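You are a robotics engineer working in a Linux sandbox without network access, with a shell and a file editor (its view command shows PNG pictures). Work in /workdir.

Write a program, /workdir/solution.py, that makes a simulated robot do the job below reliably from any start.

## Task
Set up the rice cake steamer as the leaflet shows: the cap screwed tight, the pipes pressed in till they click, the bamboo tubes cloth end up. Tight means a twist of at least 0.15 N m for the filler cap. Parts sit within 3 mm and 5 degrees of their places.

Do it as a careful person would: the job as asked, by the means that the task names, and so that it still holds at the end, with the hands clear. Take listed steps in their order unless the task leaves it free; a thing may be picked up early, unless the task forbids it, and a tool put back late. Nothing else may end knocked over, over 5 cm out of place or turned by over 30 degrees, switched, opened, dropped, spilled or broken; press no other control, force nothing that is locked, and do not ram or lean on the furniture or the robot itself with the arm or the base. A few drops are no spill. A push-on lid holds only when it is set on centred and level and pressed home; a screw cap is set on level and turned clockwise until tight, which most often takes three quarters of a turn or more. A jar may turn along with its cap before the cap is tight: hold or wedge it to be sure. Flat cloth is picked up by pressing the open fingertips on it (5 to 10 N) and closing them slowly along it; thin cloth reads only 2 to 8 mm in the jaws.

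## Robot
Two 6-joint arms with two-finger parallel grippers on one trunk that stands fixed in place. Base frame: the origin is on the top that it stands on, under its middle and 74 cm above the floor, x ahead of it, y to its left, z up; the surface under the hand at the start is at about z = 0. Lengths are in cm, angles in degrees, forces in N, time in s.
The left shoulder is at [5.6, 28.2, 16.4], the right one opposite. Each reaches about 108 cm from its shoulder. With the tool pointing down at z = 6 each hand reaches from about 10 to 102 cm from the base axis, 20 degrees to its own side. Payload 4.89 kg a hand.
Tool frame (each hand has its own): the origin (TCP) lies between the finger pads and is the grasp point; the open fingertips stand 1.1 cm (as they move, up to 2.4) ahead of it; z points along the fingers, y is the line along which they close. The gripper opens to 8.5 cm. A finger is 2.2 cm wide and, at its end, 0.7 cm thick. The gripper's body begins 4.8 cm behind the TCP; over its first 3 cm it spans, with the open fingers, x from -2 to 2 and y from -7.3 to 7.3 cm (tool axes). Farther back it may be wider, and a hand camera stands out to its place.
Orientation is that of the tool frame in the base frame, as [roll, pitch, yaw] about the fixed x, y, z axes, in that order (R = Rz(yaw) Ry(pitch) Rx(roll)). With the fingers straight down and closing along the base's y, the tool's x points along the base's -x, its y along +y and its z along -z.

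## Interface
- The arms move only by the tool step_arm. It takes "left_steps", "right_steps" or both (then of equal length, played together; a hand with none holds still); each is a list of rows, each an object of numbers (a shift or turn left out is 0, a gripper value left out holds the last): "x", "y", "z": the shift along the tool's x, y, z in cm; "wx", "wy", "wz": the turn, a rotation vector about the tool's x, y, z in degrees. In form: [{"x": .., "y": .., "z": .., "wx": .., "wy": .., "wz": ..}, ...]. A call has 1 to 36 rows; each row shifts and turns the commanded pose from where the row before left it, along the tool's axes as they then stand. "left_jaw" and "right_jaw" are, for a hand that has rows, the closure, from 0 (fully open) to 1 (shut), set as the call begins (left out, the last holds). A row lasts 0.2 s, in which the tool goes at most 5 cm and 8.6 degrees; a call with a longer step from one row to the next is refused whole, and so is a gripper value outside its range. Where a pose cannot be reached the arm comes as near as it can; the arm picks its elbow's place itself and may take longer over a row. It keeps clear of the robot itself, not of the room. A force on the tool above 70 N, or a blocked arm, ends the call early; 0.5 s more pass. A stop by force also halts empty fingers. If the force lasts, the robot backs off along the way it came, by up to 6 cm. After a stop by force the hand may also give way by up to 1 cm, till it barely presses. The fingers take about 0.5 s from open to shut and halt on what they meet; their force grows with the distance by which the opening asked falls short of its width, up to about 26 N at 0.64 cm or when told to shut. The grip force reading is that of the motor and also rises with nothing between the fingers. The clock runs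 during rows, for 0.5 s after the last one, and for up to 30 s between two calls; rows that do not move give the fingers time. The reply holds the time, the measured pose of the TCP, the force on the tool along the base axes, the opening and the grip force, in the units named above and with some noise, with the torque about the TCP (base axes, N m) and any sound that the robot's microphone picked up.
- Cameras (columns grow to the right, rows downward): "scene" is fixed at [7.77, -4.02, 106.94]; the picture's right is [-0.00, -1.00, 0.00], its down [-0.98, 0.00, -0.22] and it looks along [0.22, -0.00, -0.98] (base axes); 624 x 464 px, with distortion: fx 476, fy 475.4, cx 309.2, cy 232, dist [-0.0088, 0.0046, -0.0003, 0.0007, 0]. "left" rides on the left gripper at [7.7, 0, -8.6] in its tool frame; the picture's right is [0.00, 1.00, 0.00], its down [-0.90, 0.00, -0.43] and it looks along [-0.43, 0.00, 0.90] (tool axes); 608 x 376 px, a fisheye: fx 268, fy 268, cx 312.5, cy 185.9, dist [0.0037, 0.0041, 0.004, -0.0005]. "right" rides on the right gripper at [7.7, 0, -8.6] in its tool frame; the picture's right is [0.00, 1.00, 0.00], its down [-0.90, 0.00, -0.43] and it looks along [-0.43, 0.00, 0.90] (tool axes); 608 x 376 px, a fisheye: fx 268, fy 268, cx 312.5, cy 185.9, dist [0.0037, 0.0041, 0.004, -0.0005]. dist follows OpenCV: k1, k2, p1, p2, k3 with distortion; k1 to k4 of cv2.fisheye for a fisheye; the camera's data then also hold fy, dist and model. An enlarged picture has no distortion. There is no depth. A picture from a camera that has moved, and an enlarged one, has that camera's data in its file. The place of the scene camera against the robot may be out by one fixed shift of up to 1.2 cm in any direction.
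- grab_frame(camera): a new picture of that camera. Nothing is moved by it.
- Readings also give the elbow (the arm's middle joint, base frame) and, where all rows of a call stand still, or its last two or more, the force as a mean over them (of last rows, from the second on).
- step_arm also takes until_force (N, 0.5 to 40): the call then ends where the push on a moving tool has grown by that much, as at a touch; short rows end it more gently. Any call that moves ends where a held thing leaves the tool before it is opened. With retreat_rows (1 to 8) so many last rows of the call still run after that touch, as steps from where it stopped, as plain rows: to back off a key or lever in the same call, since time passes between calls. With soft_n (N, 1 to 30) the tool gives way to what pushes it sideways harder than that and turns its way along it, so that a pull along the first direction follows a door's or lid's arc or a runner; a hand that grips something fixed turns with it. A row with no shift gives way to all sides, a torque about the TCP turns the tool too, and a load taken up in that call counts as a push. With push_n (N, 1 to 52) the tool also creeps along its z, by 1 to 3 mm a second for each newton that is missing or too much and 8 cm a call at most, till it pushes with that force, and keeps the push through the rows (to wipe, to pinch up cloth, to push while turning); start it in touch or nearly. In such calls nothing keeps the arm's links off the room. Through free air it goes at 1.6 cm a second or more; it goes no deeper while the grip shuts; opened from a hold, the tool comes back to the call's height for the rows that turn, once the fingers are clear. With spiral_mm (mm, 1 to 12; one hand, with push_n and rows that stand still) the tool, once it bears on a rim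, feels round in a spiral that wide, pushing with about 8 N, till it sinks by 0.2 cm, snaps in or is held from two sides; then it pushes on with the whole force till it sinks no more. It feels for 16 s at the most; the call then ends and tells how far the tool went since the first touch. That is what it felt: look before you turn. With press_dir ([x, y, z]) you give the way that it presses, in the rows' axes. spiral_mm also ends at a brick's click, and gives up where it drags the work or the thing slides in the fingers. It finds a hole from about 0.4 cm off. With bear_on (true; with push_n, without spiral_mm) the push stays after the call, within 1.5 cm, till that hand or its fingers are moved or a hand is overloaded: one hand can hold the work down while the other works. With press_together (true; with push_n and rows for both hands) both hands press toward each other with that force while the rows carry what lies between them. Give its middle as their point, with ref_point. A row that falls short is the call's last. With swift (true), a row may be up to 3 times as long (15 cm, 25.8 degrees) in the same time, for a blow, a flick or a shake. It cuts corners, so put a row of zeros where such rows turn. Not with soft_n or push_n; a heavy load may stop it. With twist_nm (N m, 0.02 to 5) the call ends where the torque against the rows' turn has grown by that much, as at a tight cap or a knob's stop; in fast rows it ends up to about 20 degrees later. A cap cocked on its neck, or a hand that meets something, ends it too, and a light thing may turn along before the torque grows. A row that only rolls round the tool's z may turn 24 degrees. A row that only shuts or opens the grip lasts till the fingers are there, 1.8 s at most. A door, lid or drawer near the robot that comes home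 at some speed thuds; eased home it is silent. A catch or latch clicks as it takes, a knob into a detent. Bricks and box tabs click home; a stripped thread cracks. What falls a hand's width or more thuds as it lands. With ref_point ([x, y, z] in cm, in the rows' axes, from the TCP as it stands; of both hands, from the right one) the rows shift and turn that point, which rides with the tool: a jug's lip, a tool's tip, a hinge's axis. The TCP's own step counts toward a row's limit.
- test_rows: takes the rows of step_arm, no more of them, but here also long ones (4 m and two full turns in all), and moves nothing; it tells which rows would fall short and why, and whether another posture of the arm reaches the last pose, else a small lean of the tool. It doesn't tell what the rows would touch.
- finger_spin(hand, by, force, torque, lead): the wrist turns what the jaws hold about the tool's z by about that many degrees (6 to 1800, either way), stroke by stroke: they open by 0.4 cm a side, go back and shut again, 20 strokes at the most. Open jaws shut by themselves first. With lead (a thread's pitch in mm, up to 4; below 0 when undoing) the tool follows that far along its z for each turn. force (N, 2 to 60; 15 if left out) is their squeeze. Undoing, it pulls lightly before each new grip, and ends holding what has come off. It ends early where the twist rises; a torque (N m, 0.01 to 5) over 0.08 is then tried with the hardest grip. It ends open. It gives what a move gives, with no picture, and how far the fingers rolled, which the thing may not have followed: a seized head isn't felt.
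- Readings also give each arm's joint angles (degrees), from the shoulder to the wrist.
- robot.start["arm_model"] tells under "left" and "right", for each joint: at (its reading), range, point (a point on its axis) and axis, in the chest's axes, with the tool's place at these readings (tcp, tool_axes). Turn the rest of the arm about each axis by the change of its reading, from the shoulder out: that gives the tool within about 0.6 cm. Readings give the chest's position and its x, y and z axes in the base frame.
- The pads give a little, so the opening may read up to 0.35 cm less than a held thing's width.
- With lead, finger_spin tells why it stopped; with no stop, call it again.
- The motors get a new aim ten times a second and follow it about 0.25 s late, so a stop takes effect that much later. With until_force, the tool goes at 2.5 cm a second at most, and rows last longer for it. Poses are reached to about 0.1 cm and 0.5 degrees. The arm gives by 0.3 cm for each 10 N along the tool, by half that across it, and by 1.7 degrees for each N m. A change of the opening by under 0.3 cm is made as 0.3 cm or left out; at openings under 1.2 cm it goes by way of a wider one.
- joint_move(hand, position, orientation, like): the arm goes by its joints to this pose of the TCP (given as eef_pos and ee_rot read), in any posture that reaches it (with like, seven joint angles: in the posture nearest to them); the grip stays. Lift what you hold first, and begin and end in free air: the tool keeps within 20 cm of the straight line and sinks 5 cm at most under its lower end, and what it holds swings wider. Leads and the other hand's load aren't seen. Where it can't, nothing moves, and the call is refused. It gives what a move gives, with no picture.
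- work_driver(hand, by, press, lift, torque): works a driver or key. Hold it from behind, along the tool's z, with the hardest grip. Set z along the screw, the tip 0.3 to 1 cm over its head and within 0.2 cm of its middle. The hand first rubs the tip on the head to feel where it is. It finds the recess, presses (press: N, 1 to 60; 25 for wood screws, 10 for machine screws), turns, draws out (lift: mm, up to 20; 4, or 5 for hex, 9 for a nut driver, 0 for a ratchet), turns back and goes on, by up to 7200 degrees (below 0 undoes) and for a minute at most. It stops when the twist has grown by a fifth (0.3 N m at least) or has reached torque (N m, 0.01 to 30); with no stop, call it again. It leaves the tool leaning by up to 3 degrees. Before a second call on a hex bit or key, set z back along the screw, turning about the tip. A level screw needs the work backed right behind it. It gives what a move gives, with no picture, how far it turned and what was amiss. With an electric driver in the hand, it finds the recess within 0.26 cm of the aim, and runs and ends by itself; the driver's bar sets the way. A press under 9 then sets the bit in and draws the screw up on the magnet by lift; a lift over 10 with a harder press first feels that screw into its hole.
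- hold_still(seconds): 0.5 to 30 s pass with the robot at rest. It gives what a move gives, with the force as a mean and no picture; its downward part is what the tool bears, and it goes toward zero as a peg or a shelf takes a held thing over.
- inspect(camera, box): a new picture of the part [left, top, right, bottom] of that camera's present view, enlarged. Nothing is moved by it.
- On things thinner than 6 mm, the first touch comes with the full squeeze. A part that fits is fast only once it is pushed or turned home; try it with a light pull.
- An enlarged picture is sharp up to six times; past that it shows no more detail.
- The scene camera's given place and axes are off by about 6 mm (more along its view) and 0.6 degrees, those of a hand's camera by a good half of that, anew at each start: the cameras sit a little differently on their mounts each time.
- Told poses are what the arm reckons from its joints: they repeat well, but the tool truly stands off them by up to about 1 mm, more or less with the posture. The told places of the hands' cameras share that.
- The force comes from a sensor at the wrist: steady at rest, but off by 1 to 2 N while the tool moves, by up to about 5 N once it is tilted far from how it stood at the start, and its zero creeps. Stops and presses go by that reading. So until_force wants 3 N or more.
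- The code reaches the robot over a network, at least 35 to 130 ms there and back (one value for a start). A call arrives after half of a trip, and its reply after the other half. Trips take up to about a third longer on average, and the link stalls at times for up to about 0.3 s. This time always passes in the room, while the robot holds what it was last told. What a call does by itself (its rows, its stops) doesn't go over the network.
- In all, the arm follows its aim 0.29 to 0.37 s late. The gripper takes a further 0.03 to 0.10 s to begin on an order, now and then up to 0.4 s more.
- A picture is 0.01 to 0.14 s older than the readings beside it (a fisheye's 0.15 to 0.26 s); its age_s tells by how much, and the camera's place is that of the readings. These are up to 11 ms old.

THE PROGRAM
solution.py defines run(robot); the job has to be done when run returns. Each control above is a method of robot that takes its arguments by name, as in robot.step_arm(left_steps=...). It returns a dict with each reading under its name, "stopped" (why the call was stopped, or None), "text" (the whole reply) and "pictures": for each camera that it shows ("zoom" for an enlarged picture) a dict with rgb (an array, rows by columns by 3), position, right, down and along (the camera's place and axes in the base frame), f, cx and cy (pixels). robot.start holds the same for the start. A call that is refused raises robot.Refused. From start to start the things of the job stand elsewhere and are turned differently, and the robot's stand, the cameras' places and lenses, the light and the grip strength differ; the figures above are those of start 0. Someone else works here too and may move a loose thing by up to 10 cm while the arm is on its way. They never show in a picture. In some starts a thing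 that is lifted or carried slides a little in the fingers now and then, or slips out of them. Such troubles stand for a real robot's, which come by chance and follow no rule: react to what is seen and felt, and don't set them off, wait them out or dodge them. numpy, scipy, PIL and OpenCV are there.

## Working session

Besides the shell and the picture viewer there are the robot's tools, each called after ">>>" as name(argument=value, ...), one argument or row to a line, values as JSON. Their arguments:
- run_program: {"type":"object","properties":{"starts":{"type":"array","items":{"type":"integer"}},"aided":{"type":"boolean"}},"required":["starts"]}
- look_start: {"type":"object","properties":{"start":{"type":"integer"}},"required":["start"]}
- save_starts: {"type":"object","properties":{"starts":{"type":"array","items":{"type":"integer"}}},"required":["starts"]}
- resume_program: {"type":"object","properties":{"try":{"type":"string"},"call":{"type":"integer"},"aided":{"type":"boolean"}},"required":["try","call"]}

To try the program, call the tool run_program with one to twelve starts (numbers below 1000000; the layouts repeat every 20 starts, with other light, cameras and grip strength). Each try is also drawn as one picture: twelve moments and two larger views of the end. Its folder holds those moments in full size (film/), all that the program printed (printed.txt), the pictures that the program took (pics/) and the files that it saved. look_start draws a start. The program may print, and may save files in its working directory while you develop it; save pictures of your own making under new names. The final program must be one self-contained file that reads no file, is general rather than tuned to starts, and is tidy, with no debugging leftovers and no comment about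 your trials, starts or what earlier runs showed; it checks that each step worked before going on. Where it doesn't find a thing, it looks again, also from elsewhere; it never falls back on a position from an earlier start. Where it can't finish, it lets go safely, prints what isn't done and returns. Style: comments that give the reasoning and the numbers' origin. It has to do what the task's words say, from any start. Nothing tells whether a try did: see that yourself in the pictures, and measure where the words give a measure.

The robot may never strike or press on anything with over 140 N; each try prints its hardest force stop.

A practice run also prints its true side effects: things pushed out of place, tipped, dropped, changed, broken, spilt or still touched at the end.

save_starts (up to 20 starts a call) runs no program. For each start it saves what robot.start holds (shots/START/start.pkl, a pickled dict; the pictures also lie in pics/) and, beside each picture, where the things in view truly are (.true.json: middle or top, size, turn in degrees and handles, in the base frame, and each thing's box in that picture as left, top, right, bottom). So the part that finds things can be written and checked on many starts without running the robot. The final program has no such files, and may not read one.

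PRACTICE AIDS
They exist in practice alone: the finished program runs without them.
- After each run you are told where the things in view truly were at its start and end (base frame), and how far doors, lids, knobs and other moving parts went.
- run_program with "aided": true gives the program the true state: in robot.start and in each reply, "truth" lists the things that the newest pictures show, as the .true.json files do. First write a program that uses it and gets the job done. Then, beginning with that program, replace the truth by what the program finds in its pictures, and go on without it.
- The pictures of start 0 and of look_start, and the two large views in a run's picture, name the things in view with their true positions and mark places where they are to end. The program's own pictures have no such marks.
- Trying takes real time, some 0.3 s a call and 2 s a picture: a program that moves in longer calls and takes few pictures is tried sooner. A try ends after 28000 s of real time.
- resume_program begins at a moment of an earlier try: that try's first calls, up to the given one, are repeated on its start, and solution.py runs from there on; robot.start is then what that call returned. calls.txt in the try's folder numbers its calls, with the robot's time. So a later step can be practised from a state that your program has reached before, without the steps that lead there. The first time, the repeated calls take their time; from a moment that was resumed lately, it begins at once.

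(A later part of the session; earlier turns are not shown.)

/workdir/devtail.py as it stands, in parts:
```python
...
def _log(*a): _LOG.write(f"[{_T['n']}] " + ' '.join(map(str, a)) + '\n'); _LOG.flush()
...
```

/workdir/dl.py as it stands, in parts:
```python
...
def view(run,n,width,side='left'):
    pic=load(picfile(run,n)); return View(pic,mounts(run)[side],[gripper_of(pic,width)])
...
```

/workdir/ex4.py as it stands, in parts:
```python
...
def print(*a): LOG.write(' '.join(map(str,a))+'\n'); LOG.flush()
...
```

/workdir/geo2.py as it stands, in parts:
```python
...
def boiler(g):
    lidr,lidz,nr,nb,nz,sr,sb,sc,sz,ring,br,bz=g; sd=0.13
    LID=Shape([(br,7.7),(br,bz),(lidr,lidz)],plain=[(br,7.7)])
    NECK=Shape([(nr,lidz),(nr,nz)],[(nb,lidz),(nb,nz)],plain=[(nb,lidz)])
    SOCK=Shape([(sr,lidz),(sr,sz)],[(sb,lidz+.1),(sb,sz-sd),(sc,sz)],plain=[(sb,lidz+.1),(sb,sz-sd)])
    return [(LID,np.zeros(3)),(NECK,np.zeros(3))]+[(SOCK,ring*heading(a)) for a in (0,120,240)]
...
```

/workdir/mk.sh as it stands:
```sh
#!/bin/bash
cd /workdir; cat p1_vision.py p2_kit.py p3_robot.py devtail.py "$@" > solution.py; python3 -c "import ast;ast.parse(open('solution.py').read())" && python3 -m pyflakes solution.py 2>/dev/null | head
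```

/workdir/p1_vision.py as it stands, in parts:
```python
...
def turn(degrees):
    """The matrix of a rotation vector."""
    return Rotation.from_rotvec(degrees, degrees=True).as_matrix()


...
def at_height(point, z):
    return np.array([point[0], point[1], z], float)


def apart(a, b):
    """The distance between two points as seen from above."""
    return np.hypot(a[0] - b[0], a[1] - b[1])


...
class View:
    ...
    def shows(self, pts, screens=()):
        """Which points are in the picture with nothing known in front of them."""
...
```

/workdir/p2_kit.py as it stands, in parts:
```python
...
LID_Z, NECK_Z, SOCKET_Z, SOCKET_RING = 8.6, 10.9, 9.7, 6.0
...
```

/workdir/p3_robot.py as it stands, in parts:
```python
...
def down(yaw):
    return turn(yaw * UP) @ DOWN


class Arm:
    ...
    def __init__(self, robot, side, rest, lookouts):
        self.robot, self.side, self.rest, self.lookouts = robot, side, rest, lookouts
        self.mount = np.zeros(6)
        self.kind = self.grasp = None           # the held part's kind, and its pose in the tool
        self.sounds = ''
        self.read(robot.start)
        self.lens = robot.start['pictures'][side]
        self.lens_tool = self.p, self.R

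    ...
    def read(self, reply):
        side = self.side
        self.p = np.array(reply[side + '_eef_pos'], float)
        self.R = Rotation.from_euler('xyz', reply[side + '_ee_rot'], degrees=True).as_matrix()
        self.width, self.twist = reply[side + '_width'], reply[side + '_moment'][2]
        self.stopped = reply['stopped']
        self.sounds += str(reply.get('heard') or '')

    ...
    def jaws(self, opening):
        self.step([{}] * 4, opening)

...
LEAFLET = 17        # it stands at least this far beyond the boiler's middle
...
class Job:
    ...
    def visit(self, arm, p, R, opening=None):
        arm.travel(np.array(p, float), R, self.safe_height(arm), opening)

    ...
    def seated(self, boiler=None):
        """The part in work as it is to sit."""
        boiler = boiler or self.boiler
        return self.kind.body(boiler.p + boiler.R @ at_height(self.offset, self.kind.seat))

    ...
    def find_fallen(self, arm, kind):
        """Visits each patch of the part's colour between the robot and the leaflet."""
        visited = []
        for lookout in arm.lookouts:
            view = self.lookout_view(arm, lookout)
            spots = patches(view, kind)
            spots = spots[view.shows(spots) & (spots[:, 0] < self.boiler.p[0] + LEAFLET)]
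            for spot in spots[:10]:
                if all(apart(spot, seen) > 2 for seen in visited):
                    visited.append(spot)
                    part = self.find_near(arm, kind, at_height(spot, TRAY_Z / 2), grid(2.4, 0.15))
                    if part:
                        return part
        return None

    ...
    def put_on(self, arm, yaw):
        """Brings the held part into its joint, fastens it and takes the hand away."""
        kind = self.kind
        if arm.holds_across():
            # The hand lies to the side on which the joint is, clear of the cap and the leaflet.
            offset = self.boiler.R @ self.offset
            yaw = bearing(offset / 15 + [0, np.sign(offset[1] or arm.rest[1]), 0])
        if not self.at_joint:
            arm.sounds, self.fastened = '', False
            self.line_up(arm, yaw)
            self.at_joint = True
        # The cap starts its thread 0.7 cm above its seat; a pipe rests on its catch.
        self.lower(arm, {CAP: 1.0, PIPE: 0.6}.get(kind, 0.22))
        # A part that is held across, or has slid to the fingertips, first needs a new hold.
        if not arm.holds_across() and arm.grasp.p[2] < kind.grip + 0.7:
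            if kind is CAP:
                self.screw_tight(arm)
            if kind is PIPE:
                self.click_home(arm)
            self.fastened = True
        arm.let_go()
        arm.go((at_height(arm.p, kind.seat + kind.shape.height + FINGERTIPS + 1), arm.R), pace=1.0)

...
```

```bash
cd /workdir && grep -a -v "  fit \|   step" runs/030_start4/log.txt | cut -c1-230 | head -90
```

```text
[15] calibrate [-0.03  0.26 -0.74 -0.41 -0.01 -0.16]
[26] calibrate [-0.38  0.1  -0.17 -0.17 -0.39 -0.06]
[61] find_standing (None, ())
[64] find_near (None, (array([ 36.4, -62.8,   0.2]),))
[71] find_near (None, (array([19.6, 13.4,  0.2]),))
[78] find_near ('p [28.45 11.06  1.55] tilt 80.0 sc 0.41 ev 110 sieve err [ 0.01 -0.   -0.05] ttilt 80 tfoot 0.0 tyaw -98.0', (array([28.3, 11.9,  0.2]),))
[86] pick sieve grasp [-3.52 -0.    2.7 ] [ 0.91 -0.   -0.42]
[89] look_at_held sieve grasp [-3.58 -0.03  2.63] axis [52.07  0.03] p [28.87 -8.76 14.92] tilt 0.2 sc 0.41 ev 22 sieve err [-0.04  0.04  0.02] ttilt 1 tfoot 14.8 tyaw 93.0
[90] compare sieve [-0.06  0.08  6.04]
[93] look_at_held sieve grasp [-3.62 -0.01  2.72] axis [52.12  0.05] p [28.85 -8.85 12.45] tilt 0.3 sc 0.43 ev 22 sieve err [-0.05  0.05 -0.05] ttilt 1 tfoot 12.4 tyaw 93.0
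[94] compare sieve [-0.05  0.06  3.65]
[100] look_at_held sieve grasp [-3.64 -0.03  2.69] axis [52.21  0.06] p [28.96 -8.93  8.85] tilt 0.1 sc 0.43 ev 22 sieve err [ 0.06 -0.03 -0.05] ttilt 0 tfoot 8.9 tyaw 92.0
[101] compare sieve [ 0.06 -0.01  0.06]
[105] survey p [28.87 -8.87 -0.01] tilt 0.1 sc 0.59 ev 236 err [-0.03  0.03 -0.01] yawerr -0.2 tyaw -88.0
[106] examine sieve right True p [28.93 -8.86  8.85] tilt 0.6 sc 0.67 ev 79 sieve err [ 0.04  0.03 -0.05] ttilt 0 tfoot 8.9 tyaw 92.0
[106] install sieve OK
[129] find_standing (None, ())
[146] find_near ('p [29.   -2.28  8.44] tilt 2.0 sc 0.56 ev 180 cap err [-0.04  0.07 -0.08] ttilt 0 tfoot 8.5 tyaw -102.0', (array([28.87, -8.87,  8.6 ]),))
[156] pick cap grasp [0.03 0.   2.86] [-0.01  0.   -1.  ]
[158] look_at_held cap grasp [ 0.01 -0.01  2.9 ] axis [-0.62 -0.06] p [28.91 -8.86 16.31] tilt 0.2 sc 0.45 ev 40 cap err [ 0.01  0.05 -0.11] ttilt 1 tfoot 16.3 tyaw -58.0
[159] compare cap [-0.03  0.04  6.42]
[162] look_at_held cap grasp [ 0.   -0.02  2.9 ] axis [-0.88 -0.13] p [28.92 -8.86 13.86] tilt 0.4 sc 0.44 ev 38 cap err [ 0.02  0.05 -0.17] ttilt 1 tfoot 13.9 tyaw -58.0
[163] compare cap [0.01 0.04 3.97]
[169] look_at_held cap grasp [-0.02  0.03  2.92] axis [-0.44 -0.09] p [28.92 -8.87 10.46] tilt 0.5 sc 0.44 ev 38 cap err [ 0.02  0.12 -0.17] ttilt 0 tfoot 10.6 tyaw -59.0
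[170] compare cap [-0.    0.09  0.61]
[215] survey p [28.91 -8.9  -0.03] tilt 0.1 sc 0.58 ev 196 err [ 0.01  0.1  -0.03] yawerr -0.3 tyaw -88.0
[216] examine cap right True p [28.91 -8.9   9.89] tilt 1.1 sc 0.56 ev 65 cap err [-0.02  0.09 -0.03] ttilt 0 tfoot 9.9 tyaw 121.0
[216] install cap OK
[219] find_standing ('p [38.14 13.15  0.39] tilt 0.2 sc 0.66 ev 91 pipe err [-0.05  0.05 -0.16] ttilt 0 tfoot 0.5 tyaw -102.0', ())
[229] pick pipe grasp [-0.05 -0.    4.1 ] [-0.  0. -1.]
[233] look_at_held pipe grasp [0.04 0.06 4.09] axis [-1.08 -0.31] p [34.84 -8.66 13.65] tilt 1.0 sc 0.62 ev 57 pipe err [ 0.18  0.03 -0.1 ] ttilt 0 tfoot 13.7 tyaw -100.0
[234] compare pipe [-0.11  0.1   5.03]
[237] look_at_held pipe grasp [0.08 0.06 4.15] axis [-1.43 -0.45] p [34.92 -8.69 11.3 ] tilt 0.2 sc 0.62 ev 59 pipe err [ 0.13  0.01 -0.15] ttilt 2 tfoot 11.4 tyaw -101.0
[238] compare pipe [-0.02  0.08  2.73]
[245] look_at_held pipe grasp [0.05 0.07 4.13] axis [-1.28 -0.5 ] p [34.98 -8.76  8.61] tilt 0.2 sc 0.61 ev 58 pipe err [ 0.18  0.03 -0.14] ttilt 2 tfoot 8.7 tyaw -100.0
[246] compare pipe [0.05 0.02 0.02]
[252] survey p [28.92 -8.92 -0.03] tilt 0.1 sc 0.61 ev 243 err [ 0.02  0.08 -0.03] yawerr -0.6 tyaw -88.0
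[253] examine pipe right True p [34.89 -8.74  8.54] tilt 0.8 sc 0.72 ev 103 pipe err [ 0.02  0.05 -0.11] ttilt 0 tfoot 8.6 tyaw -100.0
[253] install pipe OK
[288] find_standing (None, ())
[293] TROUBLE in find_near the left hand fell short of [ 30. -30.  18.]
[293] TROUBLE in pick the left hand fell short of [ 30. -30.  18.]
[293] TROUBLE in install the left hand fell short of [ 30. -30.  18.]
[295] back_off False
[330] find_standing (None, ())
[339] find_near (None, (array([35.2, 44.9,  0.2]),))
[342] TROUBLE in find_near the left hand fell short of [ 30. -30.  18.]
[342] TROUBLE in pick the left hand fell short of [ 30. -30.  18.]
[342] TROUBLE in install the left hand fell short of [ 30. -30.  18.]
[344] back_off False
[379] find_standing (None, ())
[388] find_near (None, (array([ 33.1, -32.5,   0.2]),))
[391] TROUBLE in find_near the left hand fell short of [ 30. -30.  18.]
[391] TROUBLE in pick the left hand fell short of [ 30. -30.  18.]
[391] TROUBLE in install the left hand fell short of [ 30. -30.  18.]
[393] back_off False
[428] find_standing (None, ())
[433] TROUBLE in find_near the left hand fell short of [ 30. -30.  18.]
[433] TROUBLE in pick the left hand fell short of [ 30. -30.  18.]
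[433] TROUBLE in install the left hand fell short of [ 30. -30.  18.]
[435] back_off False
[470] find_standing (None, ())
[479] find_near (None, (array([ 33.7, -34.3,   0.2]),))
[482] TROUBLE in find_near the left hand fell short of [ 30. -30.  18.]
[482] TROUBLE in pick the left hand fell short of [ 30. -30.  18.]
[482] TROUBLE in install the left hand fell short of [ 30. -30.  18.]
[484] back_off False
[519] find_standing (None, ())
[528] find_near (None, (array([ 33.4, -34.3,   0.2]),))
[535] find_near (None, (array([ 29.8, -30.1,   0.2]),))
[542] find_near (None, (array([35.2, 44.9,  0.2]),))
[549] find_near (None, (array([44.5, 60.5,  0.2]),))
[556] find_near ('p [42.32 -2.49  1.7 ] tilt 99.9 sc 0.58 ev 164 pipe err [0.01 0.1  0.06] ttilt 100 tfoot -1.0 tyaw -9.0', (array([42.4, -4. ,  0.2]),))
[562] TROUBLE in pick something was in the way of the left hand
[562] TROUBLE in install something was in the way of the left hand
[564] back_off False
```

View /workdir/runs/030_start4/film.png

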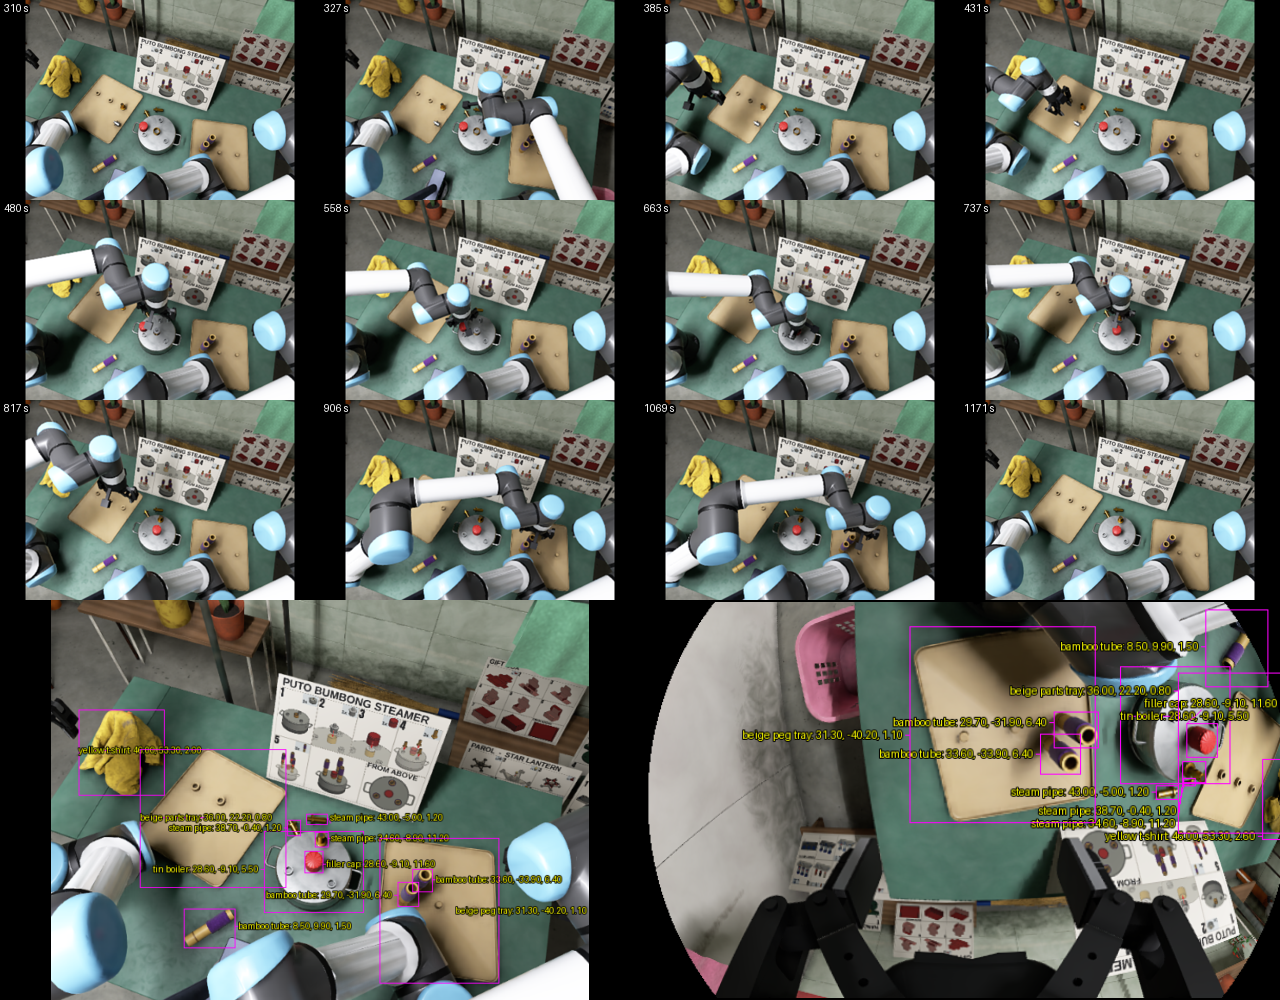

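```bash
cd /workdir && python3 - <<'E'
s=open('p3_robot.py').read()
s=s.replace('''        """Visits each patch of the part's colour between the robot and the leaflet."""
''','''        """Visits the patches of the part's colour round the boiler and on this arm's side."""
''')
s=s.replace('''            spots = spots[view.shows(spots) & (spots[:, 0] < self.boiler.p[0] + LEAFLET)]
            for spot in spots[:10]:
''','''            beyond, aside, _ = (spots - self.boiler.p).T
            for spot in spots[view.shows(spots) & (beyond < LEAFLET) & (aside * arm.sign > -14)][:10]:
''')
s=s.replace("np.sign(offset[1] or arm.rest[1])","np.sign(offset[1]) or arm.sign")
s=s.replace('''        self.mount = np.zeros(6)
        self.kind = self.grasp''','''        self.sign = 1 if side == 'left' else -1
        self.mount = np.zeros(6)
        self.kind = self.grasp''')
open('p3_robot.py','w').write(s)
E
cat > ex11.py <<'E'
import random
DROP = 'sieve'; STOP = True
_job_run = _run
class _Done(Exception): pass
def _run(robot):
    rng = random.Random(int(robot.start['pictures']['scene']['rgb'].sum()))
    lu, ins, state = Job.line_up, Job.install, {'done': False}
    def line_up(self, arm, yaw):
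        if self.kind.name == DROP and not state['done']:
            state['done'] = True
            goal = self.seated().p; d = goal - arm.p; d[2] = 0
            f = rng.uniform(0.1, 1.0); p = arm.p + f * d + [rng.uniform(-2, 2), rng.uniform(-2, 2), 0]
            z = LID_Z + 8 if apart(p, self.boiler.p) < 22 else 12
            z += self.kind.grip - 4.75
            R = down(rng.uniform(-90, 90)); R = R @ turn([0, rng.choice((-45, 45)), 0])
            self.visit(arm, at_height(p, max(z, 0)), R)
            k = arm.kind; arm.kind = None; arm.jaws(k.width + 2.5); robot.hold_still(seconds=3); arm.kind = k
            _log('DROP', k.name, p); arm.jaws(0)
        return lu(self, arm, yaw)
    def install(self, arm, kind, offset):
        ins(self, arm, kind, offset)
        if STOP and kind.name == DROP and state['done']: raise _Done
    Job.line_up, Job.install = line_up, install
    try: _job_run(robot)
    except _Done: print('done'); robot.grab_frame(camera='scene')
E
cat > lg.sh <<'E'
#!/bin/bash
for d in runs/$1_start*; do echo "== $d"; grep -a -v "  fit \|   step\|calibrate\|survey\|look_at_held" $d/log.txt | cut -c1-${2:-170} | awk '/DROP/{f=1} f' | head -${3:-30}; done
E
chmod +x lg.sh; ./mk.sh ex11.py
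```

```text
(no output)
```

>>> run_program(
  starts=[0,1,2,3,5,6],
  aided=true,
)

```text
start 0: the program ran to its end; ended at 210 s after 130 calls; force stops 0; side effects: none; picture: runs/031_start0/film.png
truly, at the start (base frame, cm): tin boiler middle [28.2, -9.5, 5.5], turned -90.0 degrees; bamboo tube middle [34.0, -29.0, 6.4], turned -90.0 degrees; bamboo tube middle [34.0, -37.5, 6.4], turned -90.0 degrees; bamboo tube middle [34.0, -46.0, 6.4], turned -90.0 degrees; filler sieve middle [27.0, 20.8, 2.1], turned -100.0 degrees; steam pipe middle [40.1, 32.2, 3.1], turned -100.0 degrees; steam pipe middle [38.7, 23.8, 3.1], turned -100.0 degrees; steam pipe middle [37.2, 15.4, 3.1], turned -100.0 degrees; filler cap middle [28.7, 30.6, 2.1], turned -100.0 degrees; steamer leaflet middle [60.6, -8.4, 13.3], turned -90.0 degrees; beige parts tray middle [34.7, 24.5, 0.8], turned -100.0 degrees; yellow t-shirt middle [46.0, 53.3, 2.6], its own corners (two of the hem, then the upper outer ends) [[42.5, 55.0, 0.2], [41.1, 53.1, 0.2], [45.9, 44.7, 0.1], [37.3, 63.0, 0.1]], the middle of its top edge [47.0, 58.7, 0.2], 24% lying open; beige peg tray middle [34.0, -37.5, 1.1], turned -90.0 degrees
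truly, at the end (base frame, cm): tin boiler middle [28.2, -9.5, 5.5], turned -90.0 degrees; bamboo tube middle [34.0, -29.0, 6.4], turned -90.0 degrees; bamboo tube middle [34.0, -37.5, 6.4], turned -90.0 degrees; bamboo tube middle [34.0, -46.0, 6.4], turned -90.0 degrees; filler sieve middle [28.1, -9.4, 10.6], turned -134.0 degrees; steam pipe middle [40.1, 32.2, 3.1], turned -100.0 degrees; steam pipe middle [38.7, 23.8, 3.1], turned -100.0 degrees; steam pipe middle [37.2, 15.4, 3.1], turned -100.0 degrees; filler cap middle [28.7, 30.6, 2.1], turned -100.0 degrees; steamer leaflet middle [60.6, -8.4, 13.3], turned -90.0 degrees; beige peg tray middle [34.0, -37.5, 1.1], turned -90.0 degrees
the sieve slipped out of the fingers; trying again
done

start 1: the program ran to its end; ended at 181 s after 110 calls; force stops 0; side effects: none; picture: runs/031_start1/film.png
truly, at the start (base frame, cm): tin boiler middle [29.7, -12.4, 5.5], turned -88.0 degrees; bamboo tube middle [32.8, -32.5, 6.4], turned -90.0 degrees; bamboo tube middle [32.9, -41.0, 6.4], turned -90.0 degrees; bamboo tube middle [32.9, -49.5, 6.4], turned -90.0 degrees; filler sieve middle [27.3, 14.5, 2.1], turned -98.0 degrees; steam pipe middle [40.2, 26.2, 3.1], turned -98.0 degrees; steam pipe middle [38.9, 17.8, 3.1], turned -98.0 degrees; steam pipe middle [37.7, 9.4, 3.1], turned -98.0 degrees; filler cap middle [28.8, 24.3, 2.1], turned -98.0 degrees; steamer leaflet middle [60.6, -13.4, 13.3], turned -90.0 degrees; beige parts tray middle [35.0, 18.4, 0.8], turned -98.0 degrees; yellow t-shirt middle [46.0, 48.3, 2.6], its own corners (two of the hem, then the upper outer ends) [[42.5, 50.0, 0.2], [41.1, 48.1, 0.2], [45.9, 39.6, 0.1], [37.3, 58.0, 0.1]], the middle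 of its top edge [47.0, 53.6, 0.2], 24% lying open; beige peg tray middle [32.9, -41.0, 1.1], turned -90.0 degrees
truly, at the end (base frame, cm): tin boiler middle [29.7, -12.4, 5.5], turned -88.0 degrees; bamboo tube middle [32.8, -32.5, 6.4], turned -90.0 degrees; bamboo tube middle [32.9, -41.0, 6.4], turned -90.0 degrees; bamboo tube middle [32.9, -49.5, 6.4], turned -90.0 degrees; filler sieve middle [29.4, -9.2, 10.0], turned -52.0 degrees; steam pipe middle [40.2, 26.2, 3.1], turned -98.0 degrees; steam pipe middle [38.9, 17.8, 3.1], turned -98.0 degrees; steam pipe middle [37.7, 9.4, 3.1], turned -98.0 degrees; filler cap middle [28.8, 24.3, 2.1], turned -98.0 degrees; beige peg tray middle [32.9, -41.0, 1.1], turned -90.0 degrees; yellow t-shirt middle [46.0, 48.3, 2.6], its own corners (two of the hem, then the upper outer ends) [[42.5, 50.0, 0.2], [41.1, 48.1, 0.2], [45.9, 39.6, 0.1], [37.3, 58.0, 0.1]], the middle of its top edge [47.0, 53.6, 0.2], 24% lying open
the sieve slipped out of the fingers; trying again
the sieve is no longer where it was; trying again
the sieve is no longer where it was; trying again
the sieve is no longer where it was; trying again
the sieve is no longer where it was; trying again
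Stopping: the sieve is no longer where it was. Not fitted: sieve, cap, pipe, pipe, pipe, tube, tube, tube

start 2: the program ran to its end; ended at 230 s after 140 calls; force stops 0; side effects: none; picture: runs/031_start2/film.png
truly, at the start (base frame, cm): tin boiler middle [36.2, 1.9, 5.5], turned -93.0 degrees; bamboo tube middle [35.2, -20.3, 6.4], turned -84.0 degrees; bamboo tube middle [36.1, -28.7, 6.4], turned -84.0 degrees; bamboo tube middle [37.1, -37.2, 6.4], turned -84.0 degrees; filler sieve middle [32.2, 30.4, 2.1], turned -100.0 degrees; steam pipe middle [45.4, 41.8, 3.1], turned -100.0 degrees; steam pipe middle [43.9, 33.5, 3.1], turned -100.0 degrees; steam pipe middle [42.5, 25.1, 3.1], turned -100.0 degrees; filler cap middle [33.9, 40.3, 2.1], turned -100.0 degrees; steamer leaflet middle [65.6, 1.6, 13.3], turned -90.0 degrees; yellow t-shirt middle [51.0, 63.3, 2.6], its own corners (two of the hem, then the upper outer ends) [[47.5, 65.0, 0.2], [46.1, 63.1, 0.2], [50.9, 54.6, 0.1], [42.3, 73.0, 0.1]], the middle of its top edge [52.0, 68.6, 0.2], 24% lying open; beige parts tray middle [40.0, 34.2, 0.8], turned -100.0 degrees; beige peg tray middle [36.1, -28.7, 1.1], turned -84.0 degrees
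truly, at the end (base frame, cm): tin boiler middle [36.2, 1.9, 5.5], turned -93.0 degrees; bamboo tube middle [35.2, -20.3, 6.4], turned -84.0 degrees; bamboo tube middle [36.1, -28.7, 6.4], turned -84.0 degrees; bamboo tube middle [37.1, -37.2, 6.4], turned -84.0 degrees; filler sieve middle [35.9, 24.5, 1.9], turned -130.0 degrees; steam pipe middle [45.4, 41.8, 3.1], turned -100.0 degrees; steam pipe middle [43.9, 33.5, 3.1], turned -100.0 degrees; steam pipe middle [42.5, 25.1, 3.1], turned -100.0 degrees; filler cap middle [33.9, 40.3, 2.1], turned -100.0 degrees; beige parts tray middle [40.0, 34.2, 0.8], turned -100.0 degrees; beige peg tray middle [36.1, -28.7, 1.1], turned -84.0 degrees; yellow t-shirt middle [51.0, 63.3, 2.6], its own corners (two of the hem, then the upper outer ends) [[47.5, 65.0, 0.2], [46.1, 63.1, 0.2], [50.9, 54.6, 0.1], [42.3, 73.0, 0.1]], the middle of its top edge [52.0, 68.6, 0.2], 24% lying open
the sieve is no longer where it was; trying again
the sieve slipped out of the fingers; trying again
the jaws read 0.0 cm, which is not the sieve; trying again
the jaws read 0.0 cm, which is not the sieve; trying again
the jaws read 0.0 cm, which is not the sieve; trying again
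Stopping: the jaws read 0.0 cm, which is not the sieve. Not fitted: sieve, cap, pipe, pipe, pipe, tube, tube, tube

start 3: the program ran to its end; ended at 232 s after 150 calls; force stops 0; side effects: none; picture: runs/031_start3/film.png
truly, at the start (base frame, cm): tin boiler middle [32.5, -8.0, 5.5], turned -86.0 degrees; bamboo tube middle [32.5, -29.8, 6.4], turned -88.0 degrees; bamboo tube middle [32.8, -38.3, 6.4], turned -88.0 degrees; bamboo tube middle [33.1, -46.8, 6.4], turned -88.0 degrees; filler sieve middle [26.6, 20.3, 2.1], turned -103.0 degrees; steam pipe middle [40.4, 30.9, 3.1], turned -103.0 degrees; steam pipe middle [38.4, 22.6, 3.1], turned -103.0 degrees; steam pipe middle [36.5, 14.4, 3.1], turned -103.0 degrees; filler cap middle [28.9, 30.0, 2.1], turned -103.0 degrees; steamer leaflet middle [60.7, -9.5, 13.3], turned -90.0 degrees; yellow t-shirt middle [46.0, 53.3, 2.6], its own corners (two of the hem, then the upper outer ends) [[42.5, 55.0, 0.2], [41.1, 53.1, 0.2], [45.9, 44.6, 0.1], [37.3, 63.0, 0.1]], the middle of its top edge [47.0, 58.6, 0.2], 24% lying open
truly, at the end (base frame, cm): tin boiler middle [36.4, -11.9, 5.5], turned -86.0 degrees; bamboo tube middle [32.5, -29.8, 6.4], turned -88.0 degrees; bamboo tube middle [32.8, -38.3, 6.4], turned -88.0 degrees; bamboo tube middle [33.1, -46.8, 6.4], turned -88.0 degrees; filler sieve middle [17.7, -8.9, 1.5], turned -14.0 degrees; steam pipe middle [40.4, 30.9, 3.1], turned -103.0 degrees; steam pipe middle [38.4, 22.6, 3.1], turned -103.0 degrees; steam pipe middle [36.5, 14.4, 3.1], turned -103.0 degrees; filler cap middle [28.9, 30.0, 2.1], turned -103.0 degrees; beige peg tray middle [32.8, -38.3, 1.1], turned -88.0 degrees; yellow t-shirt middle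 [46.0, 53.3, 2.6], its own corners (two of the hem, then the upper outer ends) [[42.5, 55.0, 0.2], [41.1, 53.1, 0.2], [45.9, 44.6, 0.1], [37.3, 63.0, 0.1]], the middle of its top edge [47.0, 58.6, 0.2], 24% lying open; beige parts tray middle [34.5, 23.5, 0.8], turned -103.0 degrees
the sieve slipped out of the fingers; trying again
the sieve is no longer where it was; trying again
the jaws read 0.0 cm, which is not the sieve; trying again
the jaws read 0.0 cm, which is not the sieve; trying again
the jaws read 0.0 cm, which is not the sieve; trying again
Stopping: the jaws read 0.0 cm, which is not the sieve. Not fitted: sieve, cap, pipe, pipe, pipe, tube, tube, tube

start 5: the program ran to its end; ended at 223 s after 141 calls; force stops 0; side effects: none; picture: runs/031_start5/film.png
truly, at the start (base frame, cm): tin boiler middle [35.7, 2.3, 5.5], turned -88.0 degrees; bamboo tube middle [35.1, -21.2, 6.4], turned -84.0 degrees; bamboo tube middle [36.0, -29.6, 6.4], turned -84.0 degrees; bamboo tube middle [36.9, -38.1, 6.4], turned -84.0 degrees; filler sieve middle [31.0, 31.2, 2.1], turned -98.0 degrees; steam pipe middle [43.7, 43.0, 3.1], turned -98.0 degrees; steam pipe middle [42.6, 34.6, 3.1], turned -98.0 degrees; steam pipe middle [41.4, 26.2, 3.1], turned -98.0 degrees; filler cap middle [32.4, 41.1, 2.1], turned -98.0 degrees; yellow t-shirt middle [51.0, 63.3, 2.6], its own corners (two of the hem, then the upper outer ends) [[47.5, 65.0, 0.2], [46.1, 63.1, 0.2], [50.9, 54.6, 0.1], [42.3, 73.0, 0.1]], the middle of its top edge [52.0, 68.6, 0.2], 24% lying open; beige parts tray middle [38.6, 35.2, 0.8], turned -98.0 degrees; steamer leaflet middle [65.6, 1.6, 13.3], turned -90.0 degrees
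truly, at the end (base frame, cm): tin boiler middle [35.7, 2.3, 5.5], turned -88.0 degrees; bamboo tube middle [35.1, -21.2, 6.4], turned -84.0 degrees; bamboo tube middle [36.0, -29.6, 6.4], turned -84.0 degrees; bamboo tube middle [36.9, -38.1, 6.4], turned -84.0 degrees; filler sieve middle [31.3, 4.9, 10.2], turned -119.0 degrees; steam pipe middle [43.7, 43.0, 3.1], turned -98.0 degrees; steam pipe middle [42.6, 34.6, 3.1], turned -98.0 degrees; steam pipe middle [41.4, 26.2, 3.1], turned -98.0 degrees; filler cap middle [32.4, 41.1, 2.1], turned -98.0 degrees; beige parts tray middle [38.6, 35.2, 0.8], turned -98.0 degrees; beige peg tray middle [36.0, -29.6, 1.1], turned -84.0 degrees
the sieve slipped out of the fingers; trying again
the sieve is no longer where it was; trying again
the sieve is no longer where it was; trying again
the jaws read 0.0 cm, which is not the sieve; trying again
the jaws read 0.0 cm, which is not the sieve; trying again
Stopping: the jaws read 0.0 cm, which is not the sieve. Not fitted: sieve, cap, pipe, pipe, pipe, tube, tube, tube

start 6: the program ran to its end; ended at 428 s after 237 calls; force stops 0; side effects: none; picture: runs/031_start6/film.png
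truly, at the start (base frame, cm): tin boiler middle [31.9, -8.4, 5.5], turned -95.0 degrees; bamboo tube middle [32.0, -29.2, 6.4], turned -90.0 degrees; bamboo tube middle [32.0, -37.7, 6.4], turned -90.0 degrees; bamboo tube middle [32.0, -46.2, 6.4], turned -90.0 degrees; filler sieve middle [26.0, 19.7, 2.1], turned -102.0 degrees; steam pipe middle [39.6, 30.5, 3.1], turned -102.0 degrees; steam pipe middle [37.8, 22.2, 3.1], turned -102.0 degrees; steam pipe middle [36.0, 13.9, 3.1], turned -102.0 degrees; filler cap middle [28.1, 29.4, 2.1], turned -102.0 degrees; steamer leaflet middle [60.6, -8.4, 13.3], turned -90.0 degrees; beige parts tray middle [33.9, 23.1, 0.8], turned -102.0 degrees; beige peg tray middle [32.0, -37.7, 1.1], turned -90.0 degrees; yellow t-shirt middle [46.0, 53.3, 2.6], its own corners (two of the hem, then the upper outer ends) [[42.5, 55.0, 0.2], [41.1, 53.1, 0.2], [45.9, 44.6, 0.1], [37.3, 63.0, 0.1]], the middle of its top edge [47.0, 58.6, 0.2], 24% lying open
truly, at the end (base frame, cm): tin boiler middle [31.9, -8.5, 5.5], turned -96.0 degrees; bamboo tube middle [32.0, -29.2, 6.4], turned -90.0 degrees; bamboo tube middle [32.0, -37.7, 6.4], turned -90.0 degrees; bamboo tube middle [32.0, -46.2, 6.4], turned -90.0 degrees; filler sieve middle [33.6, 1.6, 8.1], turned 83.0 degrees; steam pipe middle [39.6, 30.5, 3.1], turned -102.0 degrees; steam pipe middle [37.8, 22.2, 3.1], turned -102.0 degrees; steam pipe middle [36.0, 13.9, 3.1], turned -102.0 degrees; filler cap middle [28.1, 29.4, 2.1], turned -102.0 degrees; beige peg tray middle [32.0, -37.7, 1.1], turned -90.0 degrees; yellow t-shirt middle [46.0, 53.3, 2.6], its own corners (two of the hem, then the upper outer ends) [[42.5, 55.0, 0.2], [41.1, 53.1, 0.2], [45.9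, 44.6, 0.1], [37.3, 63.0, 0.1]], the middle of its top edge [47.0, 58.6, 0.2], 24% lying open; beige parts tray middle [33.9, 23.1, 0.8], turned -102.0 degrees
the sieve slipped out of the fingers; trying again
the sieve is no longer where it was; trying again
the sieve is no longer where it was; trying again
the sieve is no longer where it was; trying again
the left hand fell short of [16. 59. 17.]; trying again
Stopping: the left hand fell short of [32. -8. 30.]. Not fitted: sieve, cap, pipe, pipe, pipe, tube, tube, tube
```

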